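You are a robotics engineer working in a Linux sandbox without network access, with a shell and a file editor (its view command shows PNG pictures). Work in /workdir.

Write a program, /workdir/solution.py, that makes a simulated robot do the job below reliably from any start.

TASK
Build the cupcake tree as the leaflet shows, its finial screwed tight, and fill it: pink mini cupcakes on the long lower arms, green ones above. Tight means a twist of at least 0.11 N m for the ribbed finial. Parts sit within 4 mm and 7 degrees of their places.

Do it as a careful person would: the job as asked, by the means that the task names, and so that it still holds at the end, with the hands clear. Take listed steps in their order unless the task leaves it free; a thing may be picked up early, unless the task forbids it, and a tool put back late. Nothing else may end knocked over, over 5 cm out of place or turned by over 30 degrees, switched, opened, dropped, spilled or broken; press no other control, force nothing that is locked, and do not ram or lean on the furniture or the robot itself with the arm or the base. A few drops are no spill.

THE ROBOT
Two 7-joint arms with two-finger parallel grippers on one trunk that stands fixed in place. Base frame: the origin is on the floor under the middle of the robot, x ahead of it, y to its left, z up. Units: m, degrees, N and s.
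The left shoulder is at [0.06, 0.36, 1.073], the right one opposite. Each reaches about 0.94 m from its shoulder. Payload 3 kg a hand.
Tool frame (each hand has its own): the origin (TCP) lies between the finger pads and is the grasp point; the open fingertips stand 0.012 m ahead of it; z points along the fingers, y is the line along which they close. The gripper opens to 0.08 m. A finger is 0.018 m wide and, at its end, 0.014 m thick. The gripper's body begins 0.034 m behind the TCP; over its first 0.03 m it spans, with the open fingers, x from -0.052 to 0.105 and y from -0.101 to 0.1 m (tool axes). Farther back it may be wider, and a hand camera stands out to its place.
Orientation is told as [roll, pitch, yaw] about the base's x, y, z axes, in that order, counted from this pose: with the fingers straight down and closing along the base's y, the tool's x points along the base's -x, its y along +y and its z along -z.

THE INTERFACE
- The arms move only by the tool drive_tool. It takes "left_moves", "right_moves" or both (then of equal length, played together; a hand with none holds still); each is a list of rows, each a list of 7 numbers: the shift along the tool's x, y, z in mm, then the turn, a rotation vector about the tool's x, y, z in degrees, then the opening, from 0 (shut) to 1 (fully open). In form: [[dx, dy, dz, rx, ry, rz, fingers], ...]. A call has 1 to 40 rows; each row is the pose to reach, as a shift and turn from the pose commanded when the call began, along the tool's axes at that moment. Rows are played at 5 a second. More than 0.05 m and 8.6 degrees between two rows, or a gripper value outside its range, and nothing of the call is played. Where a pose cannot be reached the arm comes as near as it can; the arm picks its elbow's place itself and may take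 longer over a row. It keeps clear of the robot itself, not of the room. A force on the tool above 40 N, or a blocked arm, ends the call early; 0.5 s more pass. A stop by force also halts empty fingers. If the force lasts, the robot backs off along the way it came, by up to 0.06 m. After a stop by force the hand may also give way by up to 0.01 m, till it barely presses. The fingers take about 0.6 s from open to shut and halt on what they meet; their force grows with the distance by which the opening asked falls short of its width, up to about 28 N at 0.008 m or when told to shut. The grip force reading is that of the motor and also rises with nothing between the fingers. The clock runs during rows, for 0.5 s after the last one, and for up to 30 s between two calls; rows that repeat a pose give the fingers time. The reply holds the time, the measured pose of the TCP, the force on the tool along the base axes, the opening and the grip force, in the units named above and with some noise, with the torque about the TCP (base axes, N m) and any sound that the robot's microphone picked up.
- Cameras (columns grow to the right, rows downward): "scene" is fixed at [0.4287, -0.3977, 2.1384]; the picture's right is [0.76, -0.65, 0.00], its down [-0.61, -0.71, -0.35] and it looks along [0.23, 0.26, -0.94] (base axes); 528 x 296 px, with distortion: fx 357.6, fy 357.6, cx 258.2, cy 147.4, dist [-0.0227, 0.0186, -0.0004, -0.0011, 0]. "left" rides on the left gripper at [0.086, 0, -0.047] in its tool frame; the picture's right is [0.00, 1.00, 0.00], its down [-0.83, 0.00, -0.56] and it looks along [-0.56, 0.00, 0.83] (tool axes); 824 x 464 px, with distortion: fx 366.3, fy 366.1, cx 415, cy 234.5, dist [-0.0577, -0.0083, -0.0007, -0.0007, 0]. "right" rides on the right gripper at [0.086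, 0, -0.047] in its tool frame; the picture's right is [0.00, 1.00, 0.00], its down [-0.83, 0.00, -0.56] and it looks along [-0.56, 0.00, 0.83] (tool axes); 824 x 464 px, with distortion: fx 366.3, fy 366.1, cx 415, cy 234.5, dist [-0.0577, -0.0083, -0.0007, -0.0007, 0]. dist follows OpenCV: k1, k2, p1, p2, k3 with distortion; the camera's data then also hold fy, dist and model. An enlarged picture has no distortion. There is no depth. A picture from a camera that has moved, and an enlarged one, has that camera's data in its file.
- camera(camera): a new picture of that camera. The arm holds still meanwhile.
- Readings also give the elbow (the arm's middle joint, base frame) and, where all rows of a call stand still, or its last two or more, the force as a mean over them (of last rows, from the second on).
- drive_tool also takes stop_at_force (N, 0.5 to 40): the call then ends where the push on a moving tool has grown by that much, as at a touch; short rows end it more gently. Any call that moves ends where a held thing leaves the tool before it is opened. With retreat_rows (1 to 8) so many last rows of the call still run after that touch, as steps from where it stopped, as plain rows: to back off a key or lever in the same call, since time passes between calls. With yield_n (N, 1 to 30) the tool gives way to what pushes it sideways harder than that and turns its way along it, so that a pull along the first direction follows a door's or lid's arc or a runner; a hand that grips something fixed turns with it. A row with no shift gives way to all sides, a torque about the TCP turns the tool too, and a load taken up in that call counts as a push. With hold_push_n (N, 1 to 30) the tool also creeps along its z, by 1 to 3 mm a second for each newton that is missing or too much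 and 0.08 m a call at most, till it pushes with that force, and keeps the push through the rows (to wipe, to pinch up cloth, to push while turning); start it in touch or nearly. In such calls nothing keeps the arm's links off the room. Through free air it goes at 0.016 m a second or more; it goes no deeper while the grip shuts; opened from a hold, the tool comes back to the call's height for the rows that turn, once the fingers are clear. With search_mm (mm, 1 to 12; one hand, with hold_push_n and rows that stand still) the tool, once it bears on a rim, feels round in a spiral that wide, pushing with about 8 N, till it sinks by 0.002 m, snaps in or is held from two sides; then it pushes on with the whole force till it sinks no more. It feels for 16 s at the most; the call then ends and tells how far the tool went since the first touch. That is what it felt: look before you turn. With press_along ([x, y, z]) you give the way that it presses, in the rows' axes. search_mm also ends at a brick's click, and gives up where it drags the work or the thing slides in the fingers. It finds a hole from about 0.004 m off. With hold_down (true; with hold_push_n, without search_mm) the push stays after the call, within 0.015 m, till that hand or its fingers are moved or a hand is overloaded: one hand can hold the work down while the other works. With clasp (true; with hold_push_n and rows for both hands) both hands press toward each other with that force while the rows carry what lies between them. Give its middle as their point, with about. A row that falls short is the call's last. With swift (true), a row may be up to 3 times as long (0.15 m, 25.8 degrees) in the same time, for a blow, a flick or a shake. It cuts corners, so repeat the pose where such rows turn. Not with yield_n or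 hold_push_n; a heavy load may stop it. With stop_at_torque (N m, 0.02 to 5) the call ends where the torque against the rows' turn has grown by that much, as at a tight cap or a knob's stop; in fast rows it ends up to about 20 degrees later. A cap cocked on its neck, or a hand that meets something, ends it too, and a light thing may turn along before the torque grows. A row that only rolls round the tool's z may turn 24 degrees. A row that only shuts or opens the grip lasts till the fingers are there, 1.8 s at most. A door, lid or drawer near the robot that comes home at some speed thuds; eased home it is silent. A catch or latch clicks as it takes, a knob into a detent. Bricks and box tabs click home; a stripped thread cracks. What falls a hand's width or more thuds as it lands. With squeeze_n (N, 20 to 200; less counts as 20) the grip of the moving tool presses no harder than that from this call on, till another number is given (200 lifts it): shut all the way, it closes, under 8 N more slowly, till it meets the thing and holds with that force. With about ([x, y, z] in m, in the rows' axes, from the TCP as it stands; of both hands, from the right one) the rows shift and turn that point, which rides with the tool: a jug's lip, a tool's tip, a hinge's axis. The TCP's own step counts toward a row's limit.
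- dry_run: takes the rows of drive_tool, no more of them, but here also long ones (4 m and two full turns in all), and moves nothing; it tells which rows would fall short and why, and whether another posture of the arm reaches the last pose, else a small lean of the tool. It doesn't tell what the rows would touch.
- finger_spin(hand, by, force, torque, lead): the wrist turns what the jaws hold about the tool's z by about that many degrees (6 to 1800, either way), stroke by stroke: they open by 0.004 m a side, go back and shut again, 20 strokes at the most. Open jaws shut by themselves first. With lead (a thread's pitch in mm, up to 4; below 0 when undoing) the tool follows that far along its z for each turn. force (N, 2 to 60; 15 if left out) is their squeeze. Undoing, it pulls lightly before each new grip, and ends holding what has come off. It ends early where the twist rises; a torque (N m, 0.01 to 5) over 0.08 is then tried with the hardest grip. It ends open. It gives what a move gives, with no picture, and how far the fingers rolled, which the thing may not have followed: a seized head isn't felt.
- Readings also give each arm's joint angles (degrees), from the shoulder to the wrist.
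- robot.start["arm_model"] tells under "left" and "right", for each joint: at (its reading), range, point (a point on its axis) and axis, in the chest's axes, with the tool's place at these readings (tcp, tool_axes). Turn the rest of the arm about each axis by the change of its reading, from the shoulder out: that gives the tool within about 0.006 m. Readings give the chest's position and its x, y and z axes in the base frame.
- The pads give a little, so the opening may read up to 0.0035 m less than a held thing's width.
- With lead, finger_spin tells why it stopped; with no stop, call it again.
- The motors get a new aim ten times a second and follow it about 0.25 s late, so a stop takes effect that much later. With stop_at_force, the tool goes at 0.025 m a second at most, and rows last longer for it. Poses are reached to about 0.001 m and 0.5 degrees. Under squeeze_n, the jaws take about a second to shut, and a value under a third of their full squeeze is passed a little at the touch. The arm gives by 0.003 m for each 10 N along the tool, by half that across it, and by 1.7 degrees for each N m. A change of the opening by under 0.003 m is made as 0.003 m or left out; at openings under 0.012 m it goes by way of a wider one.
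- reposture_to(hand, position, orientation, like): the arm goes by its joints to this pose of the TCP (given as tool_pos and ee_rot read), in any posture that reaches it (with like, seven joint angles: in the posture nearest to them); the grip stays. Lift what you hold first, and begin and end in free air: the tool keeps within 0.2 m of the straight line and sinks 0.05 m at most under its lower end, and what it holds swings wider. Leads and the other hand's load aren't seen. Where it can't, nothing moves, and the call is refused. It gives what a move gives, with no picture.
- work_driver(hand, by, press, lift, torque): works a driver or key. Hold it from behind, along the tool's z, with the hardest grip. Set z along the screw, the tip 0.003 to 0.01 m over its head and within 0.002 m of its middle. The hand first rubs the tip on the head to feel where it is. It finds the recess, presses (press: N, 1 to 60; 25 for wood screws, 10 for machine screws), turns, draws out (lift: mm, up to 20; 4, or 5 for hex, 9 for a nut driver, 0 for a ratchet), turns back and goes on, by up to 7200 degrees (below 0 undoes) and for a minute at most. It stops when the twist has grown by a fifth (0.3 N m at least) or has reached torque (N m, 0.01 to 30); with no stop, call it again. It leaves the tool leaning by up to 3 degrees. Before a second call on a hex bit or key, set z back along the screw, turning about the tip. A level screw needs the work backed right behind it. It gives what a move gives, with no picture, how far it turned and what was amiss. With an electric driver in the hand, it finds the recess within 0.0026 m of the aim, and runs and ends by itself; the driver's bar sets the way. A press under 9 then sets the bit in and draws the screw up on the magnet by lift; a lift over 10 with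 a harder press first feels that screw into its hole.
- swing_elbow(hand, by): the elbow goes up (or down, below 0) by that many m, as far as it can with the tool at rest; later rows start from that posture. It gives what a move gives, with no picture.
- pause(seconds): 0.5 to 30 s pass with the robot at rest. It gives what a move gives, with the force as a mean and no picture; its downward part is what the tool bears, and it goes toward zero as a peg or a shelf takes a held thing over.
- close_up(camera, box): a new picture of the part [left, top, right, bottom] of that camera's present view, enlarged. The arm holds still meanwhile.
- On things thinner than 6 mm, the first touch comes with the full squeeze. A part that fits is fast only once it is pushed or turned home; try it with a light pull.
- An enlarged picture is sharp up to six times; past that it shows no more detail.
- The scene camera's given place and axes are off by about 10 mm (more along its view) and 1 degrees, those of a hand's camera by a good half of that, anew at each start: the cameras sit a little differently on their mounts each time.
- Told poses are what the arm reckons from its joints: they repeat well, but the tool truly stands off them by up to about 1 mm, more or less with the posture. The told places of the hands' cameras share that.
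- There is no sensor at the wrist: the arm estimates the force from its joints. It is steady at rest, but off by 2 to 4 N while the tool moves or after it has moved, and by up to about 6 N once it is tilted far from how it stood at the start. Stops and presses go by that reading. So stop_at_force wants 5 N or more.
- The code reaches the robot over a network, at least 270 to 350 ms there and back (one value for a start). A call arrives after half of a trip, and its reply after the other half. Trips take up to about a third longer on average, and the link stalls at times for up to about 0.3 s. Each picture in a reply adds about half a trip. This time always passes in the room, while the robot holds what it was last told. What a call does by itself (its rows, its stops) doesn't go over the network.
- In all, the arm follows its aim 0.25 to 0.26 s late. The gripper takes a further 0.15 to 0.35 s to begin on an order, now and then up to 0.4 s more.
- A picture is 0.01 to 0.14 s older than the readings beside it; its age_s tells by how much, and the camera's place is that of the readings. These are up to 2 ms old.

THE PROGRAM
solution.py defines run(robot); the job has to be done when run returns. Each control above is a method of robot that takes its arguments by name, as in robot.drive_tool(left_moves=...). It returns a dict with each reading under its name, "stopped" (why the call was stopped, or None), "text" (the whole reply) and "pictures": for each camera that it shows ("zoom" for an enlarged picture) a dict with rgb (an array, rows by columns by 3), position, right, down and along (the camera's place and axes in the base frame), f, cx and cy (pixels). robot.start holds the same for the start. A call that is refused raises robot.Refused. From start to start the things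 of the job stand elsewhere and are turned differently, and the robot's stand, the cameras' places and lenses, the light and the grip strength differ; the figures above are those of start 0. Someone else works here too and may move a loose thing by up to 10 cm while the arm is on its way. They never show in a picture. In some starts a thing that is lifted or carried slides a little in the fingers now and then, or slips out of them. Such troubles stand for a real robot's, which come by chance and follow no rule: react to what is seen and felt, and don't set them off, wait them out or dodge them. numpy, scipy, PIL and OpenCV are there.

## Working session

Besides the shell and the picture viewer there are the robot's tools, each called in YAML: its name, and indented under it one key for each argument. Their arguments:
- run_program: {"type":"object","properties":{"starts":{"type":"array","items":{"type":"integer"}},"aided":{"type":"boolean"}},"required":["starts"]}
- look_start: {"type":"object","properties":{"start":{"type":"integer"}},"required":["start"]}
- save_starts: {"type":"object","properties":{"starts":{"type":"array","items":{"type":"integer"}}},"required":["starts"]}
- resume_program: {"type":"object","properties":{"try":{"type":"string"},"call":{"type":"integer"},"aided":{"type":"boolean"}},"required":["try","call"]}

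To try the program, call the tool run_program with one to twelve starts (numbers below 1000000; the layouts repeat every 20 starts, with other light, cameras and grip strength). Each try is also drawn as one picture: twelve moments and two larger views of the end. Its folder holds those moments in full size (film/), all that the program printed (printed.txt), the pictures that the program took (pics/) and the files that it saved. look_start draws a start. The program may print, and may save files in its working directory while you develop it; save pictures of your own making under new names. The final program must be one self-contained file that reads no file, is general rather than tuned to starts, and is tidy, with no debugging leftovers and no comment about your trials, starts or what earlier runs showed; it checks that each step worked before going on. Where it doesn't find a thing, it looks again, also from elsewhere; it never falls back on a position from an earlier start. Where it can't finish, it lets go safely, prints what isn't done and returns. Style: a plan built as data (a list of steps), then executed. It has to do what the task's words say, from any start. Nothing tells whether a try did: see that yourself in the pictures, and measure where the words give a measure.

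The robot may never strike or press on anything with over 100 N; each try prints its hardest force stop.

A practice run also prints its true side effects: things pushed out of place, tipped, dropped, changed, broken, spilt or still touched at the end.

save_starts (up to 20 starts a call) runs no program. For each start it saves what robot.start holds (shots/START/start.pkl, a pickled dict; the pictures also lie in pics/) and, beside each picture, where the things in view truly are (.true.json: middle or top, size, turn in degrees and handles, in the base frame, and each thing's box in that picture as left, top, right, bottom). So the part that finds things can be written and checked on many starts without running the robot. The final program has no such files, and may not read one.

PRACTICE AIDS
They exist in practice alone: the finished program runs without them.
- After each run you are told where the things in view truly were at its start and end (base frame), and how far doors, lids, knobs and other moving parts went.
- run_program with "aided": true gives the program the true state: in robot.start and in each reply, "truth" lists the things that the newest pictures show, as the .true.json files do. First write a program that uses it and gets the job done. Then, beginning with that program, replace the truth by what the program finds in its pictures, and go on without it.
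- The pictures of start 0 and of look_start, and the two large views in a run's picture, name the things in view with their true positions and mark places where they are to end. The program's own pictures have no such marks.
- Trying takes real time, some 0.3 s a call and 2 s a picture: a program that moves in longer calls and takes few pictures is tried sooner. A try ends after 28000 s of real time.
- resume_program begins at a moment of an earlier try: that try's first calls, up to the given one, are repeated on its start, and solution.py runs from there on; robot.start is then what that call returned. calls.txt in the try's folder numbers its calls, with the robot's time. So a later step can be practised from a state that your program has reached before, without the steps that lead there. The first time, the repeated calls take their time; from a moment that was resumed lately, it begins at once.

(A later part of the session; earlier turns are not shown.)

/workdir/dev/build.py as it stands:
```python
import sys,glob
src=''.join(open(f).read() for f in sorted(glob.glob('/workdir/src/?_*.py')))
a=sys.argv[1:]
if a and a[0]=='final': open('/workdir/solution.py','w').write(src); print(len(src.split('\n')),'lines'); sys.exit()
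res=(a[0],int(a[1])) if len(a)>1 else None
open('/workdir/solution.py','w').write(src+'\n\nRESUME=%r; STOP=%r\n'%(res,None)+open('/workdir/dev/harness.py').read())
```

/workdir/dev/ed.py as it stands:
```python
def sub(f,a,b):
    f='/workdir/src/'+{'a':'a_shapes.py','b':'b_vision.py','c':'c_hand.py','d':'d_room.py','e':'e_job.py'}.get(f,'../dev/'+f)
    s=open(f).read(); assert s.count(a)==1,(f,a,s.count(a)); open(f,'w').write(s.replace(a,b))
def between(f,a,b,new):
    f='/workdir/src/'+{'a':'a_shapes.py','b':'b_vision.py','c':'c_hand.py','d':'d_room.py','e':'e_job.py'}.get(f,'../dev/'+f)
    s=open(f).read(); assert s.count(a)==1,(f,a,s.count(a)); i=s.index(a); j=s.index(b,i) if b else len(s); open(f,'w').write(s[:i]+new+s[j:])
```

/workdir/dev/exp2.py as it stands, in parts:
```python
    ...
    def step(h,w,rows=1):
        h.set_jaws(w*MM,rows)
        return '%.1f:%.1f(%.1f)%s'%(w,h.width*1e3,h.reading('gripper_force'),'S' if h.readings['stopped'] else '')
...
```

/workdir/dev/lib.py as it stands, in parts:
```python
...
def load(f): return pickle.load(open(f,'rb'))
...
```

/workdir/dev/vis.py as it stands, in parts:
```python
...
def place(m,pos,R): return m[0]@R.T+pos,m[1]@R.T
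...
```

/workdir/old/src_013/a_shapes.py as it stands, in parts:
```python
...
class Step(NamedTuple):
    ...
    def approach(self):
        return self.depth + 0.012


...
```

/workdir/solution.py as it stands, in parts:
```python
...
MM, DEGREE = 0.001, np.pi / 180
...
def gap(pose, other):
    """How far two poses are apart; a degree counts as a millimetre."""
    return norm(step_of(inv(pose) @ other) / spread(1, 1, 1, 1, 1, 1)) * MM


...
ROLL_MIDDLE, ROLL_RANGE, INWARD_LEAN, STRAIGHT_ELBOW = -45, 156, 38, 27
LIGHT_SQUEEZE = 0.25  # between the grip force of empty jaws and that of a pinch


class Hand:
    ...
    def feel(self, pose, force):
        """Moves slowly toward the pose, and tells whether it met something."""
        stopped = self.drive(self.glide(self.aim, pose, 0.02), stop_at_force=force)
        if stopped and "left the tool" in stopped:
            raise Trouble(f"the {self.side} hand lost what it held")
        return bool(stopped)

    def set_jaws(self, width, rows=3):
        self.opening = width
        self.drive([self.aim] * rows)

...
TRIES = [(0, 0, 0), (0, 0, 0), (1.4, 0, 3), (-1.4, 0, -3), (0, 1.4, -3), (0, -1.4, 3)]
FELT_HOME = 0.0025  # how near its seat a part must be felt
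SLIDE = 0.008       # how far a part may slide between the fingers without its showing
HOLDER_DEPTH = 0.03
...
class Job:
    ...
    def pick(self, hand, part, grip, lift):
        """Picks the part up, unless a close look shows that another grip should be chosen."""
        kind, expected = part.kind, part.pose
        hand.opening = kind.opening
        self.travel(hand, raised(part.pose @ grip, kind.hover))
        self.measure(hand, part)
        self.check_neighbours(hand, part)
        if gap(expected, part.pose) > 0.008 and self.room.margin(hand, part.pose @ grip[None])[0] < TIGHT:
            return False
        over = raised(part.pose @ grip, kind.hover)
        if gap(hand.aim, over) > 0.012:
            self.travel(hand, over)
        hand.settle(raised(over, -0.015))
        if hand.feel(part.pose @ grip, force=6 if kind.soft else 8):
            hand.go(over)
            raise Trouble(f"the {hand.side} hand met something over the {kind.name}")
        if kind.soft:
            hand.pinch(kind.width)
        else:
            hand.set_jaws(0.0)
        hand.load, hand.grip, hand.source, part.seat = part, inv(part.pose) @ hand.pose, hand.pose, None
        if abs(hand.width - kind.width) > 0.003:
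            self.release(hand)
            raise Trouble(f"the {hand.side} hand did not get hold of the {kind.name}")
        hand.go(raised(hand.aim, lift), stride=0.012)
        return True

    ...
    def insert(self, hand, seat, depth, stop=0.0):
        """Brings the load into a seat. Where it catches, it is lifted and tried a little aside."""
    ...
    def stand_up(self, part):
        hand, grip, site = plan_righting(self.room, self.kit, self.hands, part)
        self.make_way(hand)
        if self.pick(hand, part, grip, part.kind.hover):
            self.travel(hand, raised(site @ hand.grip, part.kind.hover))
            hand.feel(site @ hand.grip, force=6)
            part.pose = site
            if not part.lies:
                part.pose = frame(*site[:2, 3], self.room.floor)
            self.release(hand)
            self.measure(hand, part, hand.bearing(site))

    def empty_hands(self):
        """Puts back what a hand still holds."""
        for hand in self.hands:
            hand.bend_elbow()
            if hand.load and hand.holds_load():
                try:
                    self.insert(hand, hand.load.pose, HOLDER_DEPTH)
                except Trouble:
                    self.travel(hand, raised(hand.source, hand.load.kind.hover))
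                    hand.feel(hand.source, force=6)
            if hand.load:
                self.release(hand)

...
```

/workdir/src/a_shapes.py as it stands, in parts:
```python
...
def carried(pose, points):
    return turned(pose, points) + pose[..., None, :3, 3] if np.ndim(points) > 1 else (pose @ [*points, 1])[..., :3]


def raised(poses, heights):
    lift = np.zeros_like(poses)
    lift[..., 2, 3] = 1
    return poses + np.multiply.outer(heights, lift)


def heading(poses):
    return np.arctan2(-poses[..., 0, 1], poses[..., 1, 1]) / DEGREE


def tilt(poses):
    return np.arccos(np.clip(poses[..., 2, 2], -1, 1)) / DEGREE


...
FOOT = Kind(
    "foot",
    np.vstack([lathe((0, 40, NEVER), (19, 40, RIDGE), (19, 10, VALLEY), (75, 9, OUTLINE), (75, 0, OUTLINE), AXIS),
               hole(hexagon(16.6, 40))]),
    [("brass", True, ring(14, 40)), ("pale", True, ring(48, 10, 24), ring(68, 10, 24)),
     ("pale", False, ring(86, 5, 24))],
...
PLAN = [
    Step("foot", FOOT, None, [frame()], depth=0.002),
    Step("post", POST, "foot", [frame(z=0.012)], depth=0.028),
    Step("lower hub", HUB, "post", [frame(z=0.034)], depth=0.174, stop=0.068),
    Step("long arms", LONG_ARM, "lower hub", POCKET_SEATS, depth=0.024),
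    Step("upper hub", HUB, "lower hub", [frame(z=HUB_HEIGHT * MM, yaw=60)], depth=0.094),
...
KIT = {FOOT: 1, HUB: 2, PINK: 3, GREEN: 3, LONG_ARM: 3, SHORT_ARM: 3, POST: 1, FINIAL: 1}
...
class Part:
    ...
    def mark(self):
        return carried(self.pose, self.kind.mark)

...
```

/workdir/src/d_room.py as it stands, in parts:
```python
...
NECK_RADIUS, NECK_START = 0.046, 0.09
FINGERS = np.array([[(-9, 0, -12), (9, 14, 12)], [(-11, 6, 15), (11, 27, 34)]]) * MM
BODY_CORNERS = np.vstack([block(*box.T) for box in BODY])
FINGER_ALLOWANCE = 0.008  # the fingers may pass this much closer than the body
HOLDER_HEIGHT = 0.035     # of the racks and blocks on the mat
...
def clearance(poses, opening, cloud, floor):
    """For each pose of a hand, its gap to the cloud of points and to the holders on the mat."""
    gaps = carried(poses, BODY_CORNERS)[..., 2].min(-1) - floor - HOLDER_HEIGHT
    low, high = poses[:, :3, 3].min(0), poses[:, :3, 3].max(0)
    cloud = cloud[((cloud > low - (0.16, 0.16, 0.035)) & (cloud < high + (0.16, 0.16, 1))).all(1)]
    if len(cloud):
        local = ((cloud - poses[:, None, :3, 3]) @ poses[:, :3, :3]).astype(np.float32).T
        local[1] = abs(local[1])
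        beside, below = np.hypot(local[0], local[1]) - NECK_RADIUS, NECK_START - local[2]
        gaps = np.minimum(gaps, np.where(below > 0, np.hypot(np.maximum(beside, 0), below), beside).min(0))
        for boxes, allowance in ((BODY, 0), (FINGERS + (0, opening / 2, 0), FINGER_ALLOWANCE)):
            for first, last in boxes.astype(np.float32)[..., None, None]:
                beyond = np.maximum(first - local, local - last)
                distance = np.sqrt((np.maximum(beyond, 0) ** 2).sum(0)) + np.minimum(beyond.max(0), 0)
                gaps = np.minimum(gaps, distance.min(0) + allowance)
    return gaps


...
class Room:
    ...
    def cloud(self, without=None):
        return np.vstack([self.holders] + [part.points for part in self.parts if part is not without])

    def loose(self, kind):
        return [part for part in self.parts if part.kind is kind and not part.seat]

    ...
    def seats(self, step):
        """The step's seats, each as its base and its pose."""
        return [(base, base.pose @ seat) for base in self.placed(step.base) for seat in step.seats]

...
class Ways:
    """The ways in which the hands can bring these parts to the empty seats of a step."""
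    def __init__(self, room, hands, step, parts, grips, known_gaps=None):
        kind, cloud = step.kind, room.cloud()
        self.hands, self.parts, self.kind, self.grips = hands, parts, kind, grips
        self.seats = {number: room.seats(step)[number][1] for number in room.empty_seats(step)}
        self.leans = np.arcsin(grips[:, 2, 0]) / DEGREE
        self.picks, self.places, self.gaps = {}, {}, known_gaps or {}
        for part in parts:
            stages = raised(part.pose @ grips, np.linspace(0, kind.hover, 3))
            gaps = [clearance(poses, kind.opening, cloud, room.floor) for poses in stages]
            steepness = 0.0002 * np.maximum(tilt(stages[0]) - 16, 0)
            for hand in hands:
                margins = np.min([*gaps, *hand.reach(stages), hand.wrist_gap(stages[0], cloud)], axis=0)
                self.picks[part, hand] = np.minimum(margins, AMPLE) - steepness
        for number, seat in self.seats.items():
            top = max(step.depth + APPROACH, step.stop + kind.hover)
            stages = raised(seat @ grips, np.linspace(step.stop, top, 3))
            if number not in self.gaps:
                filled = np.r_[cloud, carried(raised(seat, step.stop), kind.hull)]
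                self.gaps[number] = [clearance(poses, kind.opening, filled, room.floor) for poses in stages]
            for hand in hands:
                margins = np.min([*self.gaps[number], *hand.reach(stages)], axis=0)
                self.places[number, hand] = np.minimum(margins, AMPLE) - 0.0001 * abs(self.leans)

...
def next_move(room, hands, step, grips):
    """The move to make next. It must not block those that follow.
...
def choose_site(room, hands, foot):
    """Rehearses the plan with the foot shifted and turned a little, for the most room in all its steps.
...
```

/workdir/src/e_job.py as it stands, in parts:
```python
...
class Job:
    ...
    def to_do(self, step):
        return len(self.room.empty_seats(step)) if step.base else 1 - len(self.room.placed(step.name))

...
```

```bash
cd /workdir/dev; cat > /tmp/e3.py <<'E'
import sys; sys.path.insert(0,'/workdir/dev')
from ed import *
sub('c','''    def set_jaws(self''','''    def approach(self, pose, force):
        """Feels its way to the pose, and tells whether it got there.

        The force is only estimated, so a stop counts when it comes twice at one place.
        """
        left = np.inf
        while self.feel(pose, force):
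            before, left = left, gap(self.pose, pose)
            if not FELT_HOME < left < before - 2 * MM:
                return left <= FELT_HOME
        return True

    def set_jaws(self''')
sub('c','''LIGHT_SQUEEZE = 0.25  # between the grip force of empty jaws and that of a pinch
''','''LIGHT_SQUEEZE = 0.25  # between the grip force of empty jaws and that of a pinch
FELT_HOME = 0.0025    # how near its goal a touch must be
''')
sub('e','''FELT_HOME = 0.0025  # how near its seat a part must be felt
SLIDE = 0.008       # how far''','''SLIDE = 0.008  # how far''')
sub('e','''        if hand.feel(part.pose @ grip, force=6 if kind.soft else 8):''','''        if not hand.approach(part.pose @ grip, force=6 if kind.soft else 8):''')
sub('e','''            hand.feel(site @ hand.grip, force=6)''','''            hand.approach(site @ hand.grip, force=6)''')
sub('e','''                    hand.feel(hand.source, force=6)''','''                    hand.approach(hand.source, force=6)''')
E
python3 /tmp/e3.py; cd ..; python3 dev/build.py 048_start39 374; echo "STOP=8" >> solution.py
```

```text
(no output)
```

resume_program:
  try: "048_start39"
  call: 374
  aided: true

```text
start 39: the program ran to its end; ended at 1080 s after 71 calls; force stops 0; side effects: none; picture: runs/049_start39/film.png
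truly, at the start (base frame, m): cupcake tree foot middle [0.795, -0.05, 0.77], turned -60.0 degrees; six-sided post middle [0.855, -0.21, 0.858], turned -90.0 degrees; arm hub middle [0.655, -0.19, 0.79], turned -90.0 degrees; long cup arm middle [0.71, 0.322, 0.778], turned 0.0 degrees; pink mini cupcake middle [0.655, -0.272, 0.774], turned -90.0 degrees; long cup arm middle [0.71, 0.214, 0.778], turned 0.0 degrees; pink mini cupcake middle [0.655, -0.347, 0.774], turned -90.0 degrees; long cup arm middle [0.71, 0.106, 0.778], turned 0.0 degrees; pink mini cupcake middle [0.655, -0.422, 0.774], turned -90.0 degrees; arm hub middle [0.743, -0.19, 0.79], turned -90.0 degrees; short cup arm middle [0.69, 0.268, 0.778], turned 0.0 degrees; green mini cupcake middle [0.73, -0.272, 0.774], turned -90.0 degrees; short cup arm middle [0.69, 0.16, 0.778], turned 0.0 degrees; green mini cupcake middle [0.73, -0.347, 0.774], turned -90.0 degrees; short cup arm middle [0.69, 0.052, 0.778], turned 0.0 degrees; green mini cupcake middle [0.73, -0.422, 0.774], turned -90.0 degrees
truly, at the end (base frame, m): cupcake tree foot middle [0.751, -0.061, 0.77], turned -40.0 degrees; six-sided post middle [0.751, -0.061, 0.866], turned -43.0 degrees; arm hub middle [0.751, -0.061, 0.836], turned -43.0 degrees; long cup arm middle [0.679, -0.083, 0.873], turned -163.0 degrees; pink mini cupcake middle [0.833, -0.138, 0.91], turned -87.0 degrees; long cup arm middle [0.769, 0.013, 0.873], turned 77.0 degrees; pink mini cupcake middle [0.695, -0.386, 0.77], turned 144.0 degrees; long cup arm middle [0.807, -0.113, 0.873], turned -43.0 degrees; pink mini cupcake middle [0.777, 0.047, 0.911], turned -164.0 degrees; arm hub middle [0.751, -0.061, 0.916], turned -103.0 degrees; short cup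 arm middle [0.711, -0.022, 0.954], turned 137.0 degrees; green mini cupcake middle [0.73, -0.272, 0.774], turned -90.0 degrees; short cup arm middle [0.738, -0.115, 0.954], turned -103.0 degrees; green mini cupcake middle [0.73, -0.347, 0.774], turned -90.0 degrees; short cup arm middle [0.805, -0.045, 0.954], turned 16.0 degrees; green mini cupcake middle [0.73, -0.422, 0.774], turned -90.0 degrees
Note stand_up #376 pink cupcake [ 691. -387.  775.] tilt 100 heading -138
Setback: the right hand met something over the pink cupcake
Note stand_up #390 pink cupcake [ 692. -387.  774.] tilt 106 heading -132
Setback: the right hand met something over the pink cupcake
Note stand_up #404 pink cupcake [ 693. -387.  774.] tilt 106 heading -132
Setback: the right hand met something over the pink cupcake
Note stand_up #419 pink cupcake [ 692. -387.  774.] tilt 106 heading -132
Setback: the right hand met something over the pink cupcake
Note stand_up #435 pink cupcake [ 692. -387.  774.] tilt 106 heading -132
Setback: the right hand met something over the pink cupcake
Not done: pink cupcakes
calls 445 time 1079.8 cpu 72 wall 1631
```

```bash
cd /workdir; cut -c1-230 runs/049_start39/log.txt | head -40; ls runs/049_start39/ runs/049_start39/film | head -60
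```

```text
  #376 truth new: [('cupcake tree foot', [0.751, -0.061, 0.77], -40.0, 0), ('pink mini cupcake', [0.695, -0.386, 0.77], 144.0, 107), ('green mini cupcake', [0.73, -0.272, 0.774], -90.0, 0), ('green mini cupcake', [0.73, -0.347, 0.
  #376 pink cupcake e0.74 c1.00 moved [-3.8 -2.7  1.4  3.8 -4.5  2.1] err [-4.08 -1.23  5.41] yaw -1.7 (true tilt 107) 
== pink cupcakes call 375 t 905
Note stand_up #376 pink cupcake [ 691. -387.  775.] tilt 100 heading -138
  pick right pink cupcake [ 708.54 -371.06  779.7 ] yaw 43 lean 76
  #378 pink cupcake e0.87 c1.00 moved [ 3.9  2.  -2.1 -3.6  4.5  1.9] err [-0.62 -0.88  2.02] yaw 1.4 (true tilt 107) 
  #381 drive_tool F [-0.7, -1.1, -0.7] w 0.0558 stopped in row 2 (right hand): the force on the tool changed by as much as was asked; the commanded pose now l
  #381 feel 6 N True off [ 0.22  0.24 32.5 ] F [-0.7 -1.1 -0.7] J7 -67 model -48
  #382 drive_tool F [-0.2, -0.8, -0.7] w 0.0558 stopped in row 1 (right hand): the force on the tool changed by as much as was asked; the commanded pose now l
  #382 feel 6 N True off [ 0.12  1.04 31.7 ] F [-0.2 -0.8 -0.7] J7 -67 model -48
Setback: the right hand met something over the pink cupcake
  survey floor 0.7506 17 [('gre', 730, -423, 751, -4), ('gre', 732, -274, 751, 91), ('gre', 731, -349, 750, -134), ('pin', 711, -370, 778, -135)]
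  #390 pink cupcake e0.77 c1.00 moved [ -2.4  -1.2   1.2   0.7   1.5 -11.7] err [-2.85 -1.22  3.94] yaw -1.1 (true tilt 107) 
== pink cupcakes call 389 t 942
Note stand_up #390 pink cupcake [ 692. -387.  774.] tilt 106 heading -132
  pick right pink cupcake [ 708.46 -370.49  780.64] yaw 46 lean 76
  #392 pink cupcake e0.73 c1.00 moved [ 2.2  2.  -0.6 -0.3 -0.7  0.5] err [-0.79 -1.53  1.73] yaw -1.0 (true tilt 107) 
  #395 drive_tool F [0.1, -0.6, 0.5] w 0.0558 stopped in row 1 (right hand): the force on the tool changed by as much as was asked; the commanded pose now l
  #395 feel 6 N True off [ 0.23 -0.78 34.71] F [ 0.1 -0.6  0.5] J7 -61 model -49
  #396 drive_tool F [-0.2, -0.4, 0.8] w 0.0558 stopped in row 1 (right hand): the force on the tool changed by as much as was asked; the commanded pose now l
  #396 feel 6 N True off [ 0.03 -0.28 33.81] F [-0.2 -0.4  0.8] J7 -61 model -49
Setback: the right hand met something over the pink cupcake
  survey floor 0.7506 17 [('gre', 730, -423, 751, -4), ('gre', 732, -274, 751, 91), ('gre', 731, -349, 750, -134), ('pin', 710, -371, 778, -132)]
  #404 pink cupcake e0.66 c1.00 moved [-1.8 -1.4  0.3 -0.2  0.2  0.4] err [-2.14 -1.3   3.58] yaw -0.9 (true tilt 107) 
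== pink cupcakes call 403 t 977
Note stand_up #404 pink cupcake [ 693. -387.  774.] tilt 106 heading -132
  pick right pink cupcake [ 709.02 -370.37  780.11] yaw 46 lean 76
  #406 pink cupcake e0.79 c0.96 moved [ 1.7  1.5 -0.5 -0.1 -0.4  0.9] err [-0.53 -1.52  1.92] yaw -1.0 (true tilt 107) 
  #410 drive_tool F [0.4, -1.5, 0.3] w 0.0558 stopped in row 1 (right hand): the force on the tool changed by as much as was asked; the commanded pose now l
  #410 feel 6 N True off [ 0.28 -0.91 34.81] F [ 0.4 -1.5  0.3] J7 -52 model -49
  #411 drive_tool F [-0.1, -0.8, 0.0] w 0.0558 stopped in row 1 (right hand): the force on the tool changed by as much as was asked; the commanded pose now l
  #411 feel 6 N True off [ 0.58 -1.41 34.31] F [-0.1 -0.8  0. ] J7 -52 model -49
Setback: the right hand met something over the pink cupcake
  survey floor 0.7506 17 [('gre', 730, -423, 751, -4), ('gre', 732, -274, 751, 91), ('gre', 731, -349, 750, -134), ('pin', 711, -371, 778, -132)]
  #419 pink cupcake e0.79 c1.00 moved [-2.6 -2.3  1.2  0.9  0.6 -3.8] err [-3.36 -1.48  4.35] yaw -0.9 (true tilt 107) 
== pink cupcakes call 418 t 1014
Note stand_up #419 pink cupcake [ 692. -387.  774.] tilt 106 heading -132
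  pick right pink cupcake [ 708.07 -370.81  780.9 ] yaw 45 lean 76
  #421 pink cupcake e0.88 c1.00 moved [ 2.4  2.2 -1.1 -0.2 -0.6 -5.5] err [-0.87 -1.46  2.04] yaw 0.9 (true tilt 107) 
  #426 drive_tool F [0.7, -0.1, -0.2] w 0.0558 stopped in row 1 (right hand): the force on the tool changed by as much as was asked; the commanded pose now l
runs/049_start39/:
376_pink.jpg
376_pink.pkl
378_pink.jpg
378_pink.pkl
390_pink.jpg
390_pink.pkl
392_pink.jpg
392_pink.pkl
404_pink.jpg
404_pink.pkl
406_pink.jpg
406_pink.pkl
419_pink.jpg
419_pink.pkl
421_pink.jpg
421_pink.pkl
435_pink.jpg
435_pink.pkl
437_pink.jpg
437_pink.pkl
calls.txt
film
film.png
log.txt
pics
printed.txt
solution.py
state375.pk
state389.pk
state403.pk
state418.pk
state434.pk

runs/049_start39/film:
00_0s.png
01_42s.png
02_98s.png
03_132s.png
04_168s.png
05_220s.png
06_308s.png
07_383s.png
08_478s.png
09_704s.png
10_970s.png
11_1080s.png
```

```bash
cd /workdir/dev; cat > t42.py <<'E'
from lib import *
import pickle,sys
K={k.name:k for k in KIT}
class U(pickle.Unpickler):
    def persistent_load(s,p): return K[p[1]] if p[0]=='kind' else None if p[0]=='robot' else globals()[p[1]]
def state(f): return U(open(f,'rb')).load()
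if __name__=='__main__':
  for f in sorted(glob.glob('../runs/048_start3[57]/state*.pk'),key=lambda f:(f.split('/')[2],int(f.split('state')[1][:-3]))):
    j=state(f); step=next(s for s in PLAN if j.to_do(s))
    if not step.base: 
        foot,=j.room.loose(FOOT); a,b=choose_site(j.room,j.hands,foot); print('site',(b[:2,3]*1e3).round(),heading(b).round()); continue
    m=next_move(j.room,j.hands,step,step.kind.grips)
    print(f[12:],step.name,'%.1f'%(m.margin*1e3),m.hand.side,m.part.seat,m.seat,(m.part.mark*1e3).round(),heading(m.grip).round(),tilt(m.grip).round())
E
python3 t42.py > /tmp/before.txt; cat > /tmp/e4.py <<'E'
import sys; sys.path.insert(0,'/workdir/dev')
from ed import *
sub('d','''                distance = np.sqrt((np.maximum(beyond, 0) ** 2).sum(0)) + np.minimum(beyond.max(0), 0)
                gaps = np.minimum(gaps, distance.min(0) + allowance)''','''                distance = (np.sqrt((np.maximum(beyond, 0) ** 2).sum(0)) + np.minimum(beyond.max(0), 0)).min(0)
                gaps = np.minimum(gaps, distance + np.clip(3 * distance, 0, allowance))''')
sub('d','''# the fingers may pass this much closer than the body''','''# the fingers may pass up to this much closer than the body''')
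E
python3 /tmp/e4.py; python3 t42.py > /tmp/after.txt; diff /tmp/before.txt /tmp/after.txt; cat /tmp/after.txt
```

```text
8,10c8,10
< start35/state172.pk short arms 7.6 right None 0 [705.  50. 802.] 0.0 10.0
< start35/state192.pk short arms 5.0 left None 1 [704. 265. 801.] 180.0 0.0
< start35/state214.pk short arms 7.7 right None 2 [705. 158. 801.] 180.0 10.0
---
> start35/state172.pk short arms 3.2 right None 0 [705.  50. 802.] 0.0 10.0
> start35/state192.pk short arms 4.3 right None 2 [705. 158. 801.] 180.0 0.0
> start35/state214.pk short arms 4.3 right None 2 [705. 158. 801.] 180.0 0.0
26,28c26,28
< start37/state170.pk short arms 7.6 right None 1 [705.  51. 801.] 0.0 10.0
< start37/state187.pk short arms 6.1 left None 2 [705. 267. 801.] 180.0 0.0
< start37/state207.pk short arms 7.7 right None 0 [705. 159. 800.] 180.0 10.0
---
> start37/state170.pk short arms 3.2 right None 1 [705.  51. 801.] 0.0 10.0
> start37/state187.pk short arms 3.3 right None 0 [705. 159. 800.] 180.0 10.0
> start37/state207.pk short arms 3.3 right None 0 [705. 159. 800.] 180.0 10.0
site [750. -63.] -162.0
start35/state56.pk post 7.2 right None 0 [ 854. -211.  785.] 90.0 8.0
start35/state75.pk lower hub 6.8 right None 0 [ 655. -191.  831.] 105.0 0.0
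start35/state94.pk long arms 6.1 right None 0 [743. 104. 801.] 180.0 0.0
start35/state111.pk long arms 9.8 left None 2 [743. 212. 801.] 180.0 5.0
start35/state133.pk long arms 9.0 left None 1 [743. 319. 802.] 180.0 5.0
start35/state154.pk upper hub 13.9 right None 0 [ 742. -191.  832.] 50.0 0.0
start35/state172.pk short arms 3.2 right None 0 [705.  50. 802.] 0.0 10.0
start35/state192.pk short arms 4.3 right None 2 [705. 158. 801.] 180.0 0.0
start35/state214.pk short arms 4.3 right None 2 [705. 158. 801.] 180.0 0.0
start35/state234.pk finial 13.9 right None 0 [ 800. -311.  773.] 45.0 0.0
start35/state255.pk pink cupcakes 7.1 right None 0 [ 655. -274.  774.] 180.0 15.0
start35/state275.pk pink cupcakes 9.1 right None 2 [ 656. -350.  775.] -170.0 0.0
start35/state293.pk pink cupcakes 8.7 left ('pink cupcakes', 2) 1 [646. -99. 912.] -170.0 0.0
start35/state312.pk pink cupcakes 9.1 right None 2 [ 655. -424.  775.] -165.0 0.0
start35/state335.pk green cupcakes 6.6 right None 0 [ 732. -274.  775.] 175.0 15.0
start35/state357.pk green cupcakes 9.5 right None 1 [ 730. -424.  775.] -65.0 0.0
start35/state378.pk green cupcakes 9.5 right None 2 [ 730. -348.  776.] 165.0 0.0
site [751. -61.] -160.0
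start37/state54.pk post 6.8 right None 0 [ 854. -210.  783.] -90.0 15.0
start37/state75.pk lower hub 6.8 right None 0 [ 654. -191.  830.] -130.0 0.0
start37/state94.pk long arms 5.4 right None 1 [745. 105. 800.] 180.0 0.0
start37/state112.pk long arms 9.4 left None 0 [744. 213. 800.] 180.0 5.0
start37/state135.pk long arms 5.8 left None 2 [744. 320. 801.] 180.0 5.0
start37/state152.pk upper hub 13.9 right None 0 [ 742. -191.  831.] 170.0 0.0
start37/state170.pk short arms 3.2 right None 1 [705.  51. 801.] 0.0 10.0
start37/state187.pk short arms 3.3 right None 0 [705. 159. 800.] 180.0 10.0
start37/state207.pk short arms 3.3 right None 0 [705. 159. 800.] 180.0 10.0
start37/state227.pk finial 13.9 right None 0 [ 799. -310.  773.] 165.0 0.0
start37/state251.pk pink cupcakes 7.1 right None 1 [ 655. -349.  775.] 180.0 15.0
start37/state270.pk pink cupcakes 9.1 right None 0 [ 654. -273.  775.] -170.0 0.0
start37/state291.pk pink cupcakes 8.7 left ('pink cupcakes', 0) 2 [644. -90. 910.] -170.0 0.0
start37/state312.pk pink cupcakes 9.1 right None 0 [ 655. -422.  774.] -165.0 0.0
start37/state331.pk green cupcakes 6.6 right None 1 [ 730. -347.  774.] 180.0 15.0
start37/state352.pk green cupcakes 9.5 right None 2 [ 732. -274.  774.] -65.0 0.0
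start37/state372.pk green cupcakes 9.5 right None 0 [ 729. -422.  775.] 170.0 0.0
```

```bash
cd /workdir/dev; cat > /tmp/e5.py <<'E'
import sys; sys.path.insert(0,'/workdir/dev')
from ed import *
sub('d','''            gaps = [clearance(poses, kind.opening, cloud, room.floor) for poses in stages]
            steepness''','''            gaps = [clearance(poses, kind.opening, room.cloud(part), room.floor) for poses in stages]
            steepness''')
sub('d','''                filled = np.r_[cloud, carried(raised(seat, step.stop), kind.hull)]
                self.gaps[number] = [clearance(poses, kind.opening, filled, room.floor) for poses in stages]''','''                self.gaps[number] = [clearance(poses, kind.opening, cloud, room.floor) for poses in stages]''')
E
python3 /tmp/e5.py; python3 t42.py > /tmp/after.txt; diff /tmp/before.txt /tmp/after.txt
```

```text
2c2
< start35/state56.pk post 7.2 right None 0 [ 854. -211.  785.] 90.0 8.0
---
> start35/state56.pk post 12.8 right None 0 [ 854. -211.  785.] 90.0 8.0
8,10c8,10
< start35/state172.pk short arms 7.6 right None 0 [705.  50. 802.] 0.0 10.0
< start35/state192.pk short arms 5.0 left None 1 [704. 265. 801.] 180.0 0.0
< start35/state214.pk short arms 7.7 right None 2 [705. 158. 801.] 180.0 10.0
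---
> start35/state172.pk short arms 3.2 right None 0 [705.  50. 802.] 0.0 10.0
> start35/state192.pk short arms 4.3 right None 2 [705. 158. 801.] 180.0 0.0
> start35/state214.pk short arms 4.3 right None 2 [705. 158. 801.] 180.0 0.0
12,20c12,20
< start35/state255.pk pink cupcakes 7.1 right None 0 [ 655. -274.  774.] 180.0 15.0
< start35/state275.pk pink cupcakes 9.1 right None 2 [ 656. -350.  775.] -170.0 0.0
< start35/state293.pk pink cupcakes 8.7 left ('pink cupcakes', 2) 1 [646. -99. 912.] -170.0 0.0
< start35/state312.pk pink cupcakes 9.1 right None 2 [ 655. -424.  775.] -165.0 0.0
< start35/state335.pk green cupcakes 6.6 right None 0 [ 732. -274.  775.] 175.0 15.0
< start35/state357.pk green cupcakes 9.5 right None 1 [ 730. -424.  775.] -65.0 0.0
< start35/state378.pk green cupcakes 9.5 right None 2 [ 730. -348.  776.] 165.0 0.0
< site [751. -61.] -160.0
< start37/state54.pk post 6.8 right None 0 [ 854. -210.  783.] -90.0 15.0
---
> start35/state255.pk pink cupcakes 7.4 right None 0 [ 655. -274.  774.] 180.0 15.0
> start35/state275.pk pink cupcakes 13.4 right None 2 [ 655. -424.  775.] -170.0 0.0
> start35/state293.pk pink cupcakes 13.2 left ('pink cupcakes', 2) 1 [646. -99. 912.] -170.0 0.0
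> start35/state312.pk pink cupcakes 13.6 right None 2 [ 655. -424.  775.] -170.0 0.0
> start35/state335.pk green cupcakes 7.3 right None 0 [ 730. -424.  775.] 180.0 15.0
> start35/state357.pk green cupcakes 13.9 right None 1 [ 730. -424.  775.] -75.0 0.0
> start35/state378.pk green cupcakes 14.0 right None 2 [ 730. -348.  776.] 165.0 0.0
> site [751. -61.] -164.0
> start37/state54.pk post 12.8 right None 0 [ 854. -210.  783.] -150.0 8.0
26,28c26,28
< start37/state170.pk short arms 7.6 right None 1 [705.  51. 801.] 0.0 10.0
< start37/state187.pk short arms 6.1 left None 2 [705. 267. 801.] 180.0 0.0
< start37/state207.pk short arms 7.7 right None 0 [705. 159. 800.] 180.0 10.0
---
> start37/state170.pk short arms 3.2 right None 1 [705.  51. 801.] 0.0 10.0
> start37/state187.pk short arms 3.3 right None 0 [705. 159. 800.] 180.0 10.0
> start37/state207.pk short arms 3.3 right None 0 [705. 159. 800.] 180.0 10.0
30,36c30,36
< start37/state251.pk pink cupcakes 7.1 right None 1 [ 655. -349.  775.] 180.0 15.0
< start37/state270.pk pink cupcakes 9.1 right None 0 [ 654. -273.  775.] -170.0 0.0
< start37/state291.pk pink cupcakes 8.7 left ('pink cupcakes', 0) 2 [644. -90. 910.] -170.0 0.0
< start37/state312.pk pink cupcakes 9.1 right None 0 [ 655. -422.  774.] -165.0 0.0
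< start37/state331.pk green cupcakes 6.6 right None 1 [ 730. -347.  774.] 180.0 15.0
< start37/state352.pk green cupcakes 9.5 right None 2 [ 732. -274.  774.] -65.0 0.0
< start37/state372.pk green cupcakes 9.5 right None 0 [ 729. -422.  775.] 170.0 0.0
---
> start37/state251.pk pink cupcakes 11.5 right None 1 [ 654. -273.  775.] 180.0 15.0
> start37/state270.pk pink cupcakes 13.6 right None 0 [ 654. -273.  775.] -170.0 0.0
> start37/state291.pk pink cupcakes 13.2 left ('pink cupcakes', 0) 2 [644. -90. 910.] -170.0 0.0
> start37/state312.pk pink cupcakes 13.5 right None 0 [ 655. -422.  774.] -170.0 0.0
> start37/state331.pk green cupcakes 8.5 right None 1 [ 732. -274.  774.] -175.0 15.0
> start37/state352.pk green cupcakes 13.9 right None 2 [ 732. -274.  774.] -75.0 0.0
> start37/state372.pk green cupcakes 14.0 right None 0 [ 729. -422.  775.] 170.0 0.0
```

```bash
cd /workdir/dev; cat > /tmp/e6.py <<'E'
import sys; sys.path.insert(0,'/workdir/dev')
from ed import *
sub('d','''            gaps = [clearance(poses, kind.opening, room.cloud(part), room.floor) for poses in stages]
            steepness''','''            gaps = [clearance(poses, kind.opening, cloud, room.floor) for poses in stages]
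            steepness''')
sub('d','''                self.gaps[number] = [clearance(poses, kind.opening, cloud, room.floor) for poses in stages]''','''                filled = np.r_[cloud, carried(raised(seat, step.stop), kind.hull)]
                self.gaps[number] = [clearance(poses, kind.opening, filled, room.floor) for poses in stages]''')
sub('d','[(-9, 0, -12), (9, 14, 12)]','[(-9, 0, -10), (9, 14, 12)]')
E
python3 /tmp/e6.py; python3 t42.py > /tmp/after.txt; diff /tmp/before.txt /tmp/after.txt
```

```text
8c8
< start35/state172.pk short arms 7.6 right None 0 [705.  50. 802.] 0.0 10.0
---
> start35/state172.pk short arms 9.5 right None 0 [705.  50. 802.] 0.0 10.0
10c10
< start35/state214.pk short arms 7.7 right None 2 [705. 158. 801.] 180.0 10.0
---
> start35/state214.pk short arms 9.5 right None 2 [705. 158. 801.] 180.0 10.0
26c26
< start37/state170.pk short arms 7.6 right None 1 [705.  51. 801.] 0.0 10.0
---
> start37/state170.pk short arms 9.4 right None 1 [705.  51. 801.] 0.0 10.0
28c28
< start37/state207.pk short arms 7.7 right None 0 [705. 159. 800.] 180.0 10.0
---
> start37/state207.pk short arms 9.6 right None 0 [705. 159. 800.] 180.0 10.0
```

```bash
cd /workdir/dev; cat > t43.py <<'E'
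from t42 import *
for f in ('35/state94','35/state172','37/state94','37/state170'):
    j=state('../runs/048_start%s.pk'%f); step=next(s for s in PLAN if j.to_do(s))
    for G in (step.kind.grips,step.kind.more_grips):
        w=Ways(j.room,j.hands,step,j.room.loose(step.kind),G)
        print(f,step.name,[(n,round(heading(w.seats[n])),h.side,round(w.places[n,h].max()*1e3)) for n in w.seats for h in j.hands])
        print('     ',[(round(p.mark[1]*1e3),h.side,round(w.picks[p,h].max()*1e3)) for p in w.parts for h in j.hands])
E
python3 t43.py
```

```text
35/state94 long arms [(0, -39, 'left', -75), (0, -39, 'right', 7), (1, 81, 'left', 11), (1, 81, 'right', -16), (2, -159, 'left', 12), (2, -159, 'right', 12)]
      [(212, 'left', 13), (212, 'right', -55), (319, 'left', 13), (319, 'right', -130), (104, 'left', 13), (104, 'right', 12)]
35/state94 long arms [(0, -39, 'left', -15), (0, -39, 'right', 7), (1, 81, 'left', 12), (1, 81, 'right', -16), (2, -159, 'left', 12), (2, -159, 'right', 12)]
      [(212, 'left', 13), (212, 'right', 3), (319, 'left', 13), (319, 'right', -71), (104, 'left', 13), (104, 'right', 12)]
35/state172 short arms [(0, 20, 'left', -24), (0, 20, 'right', 10), (1, 140, 'left', 7), (1, 140, 'right', 13), (2, -100, 'left', -25), (2, -100, 'right', 13)]
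      [(158, 'left', 13), (158, 'right', 13), (265, 'left', 13), (265, 'right', -45), (50, 'left', 13), (50, 'right', 13)]
35/state172 short arms [(0, 20, 'left', 9), (0, 20, 'right', 8), (1, 140, 'left', 11), (1, 140, 'right', 11), (2, -100, 'left', 7), (2, -100, 'right', 11)]
      [(158, 'left', 13), (158, 'right', 13), (265, 'left', 13), (265, 'right', -9), (50, 'left', 13), (50, 'right', 13)]
37/state94 long arms [(0, -163, 'left', 12), (0, -163, 'right', 12), (1, -43, 'left', -74), (1, -43, 'right', 11), (2, 77, 'left', 12), (2, 77, 'right', -17)]
      [(213, 'left', 13), (213, 'right', -57), (320, 'left', 13), (320, 'right', -131), (105, 'left', 13), (105, 'right', 10)]
37/state94 long arms [(0, -163, 'left', 12), (0, -163, 'right', 12), (1, -43, 'left', -15), (1, -43, 'right', 11), (2, 77, 'left', 12), (2, 77, 'right', -17)]
      [(213, 'left', 12), (213, 'right', 1), (320, 'left', 13), (320, 'right', -73), (105, 'left', 12), (105, 'right', 11)]
37/state170 short arms [(0, -103, 'left', -25), (0, -103, 'right', 13), (1, 17, 'left', -24), (1, 17, 'right', 10), (2, 137, 'left', 6), (2, 137, 'right', 13)]
      [(267, 'left', 13), (267, 'right', -47), (159, 'left', 13), (159, 'right', 13), (51, 'left', 13), (51, 'right', 13)]
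37/state170 short arms [(0, -103, 'left', 1), (0, -103, 'right', 11), (1, 17, 'left', 9), (1, 17, 'right', 8), (2, 137, 'left', 11), (2, 137, 'right', 11)]
      [(267, 'left', 13), (267, 'right', -11), (159, 'left', 13), (159, 'right', 13), (51, 'left', 13), (51, 'right', 13)]
```

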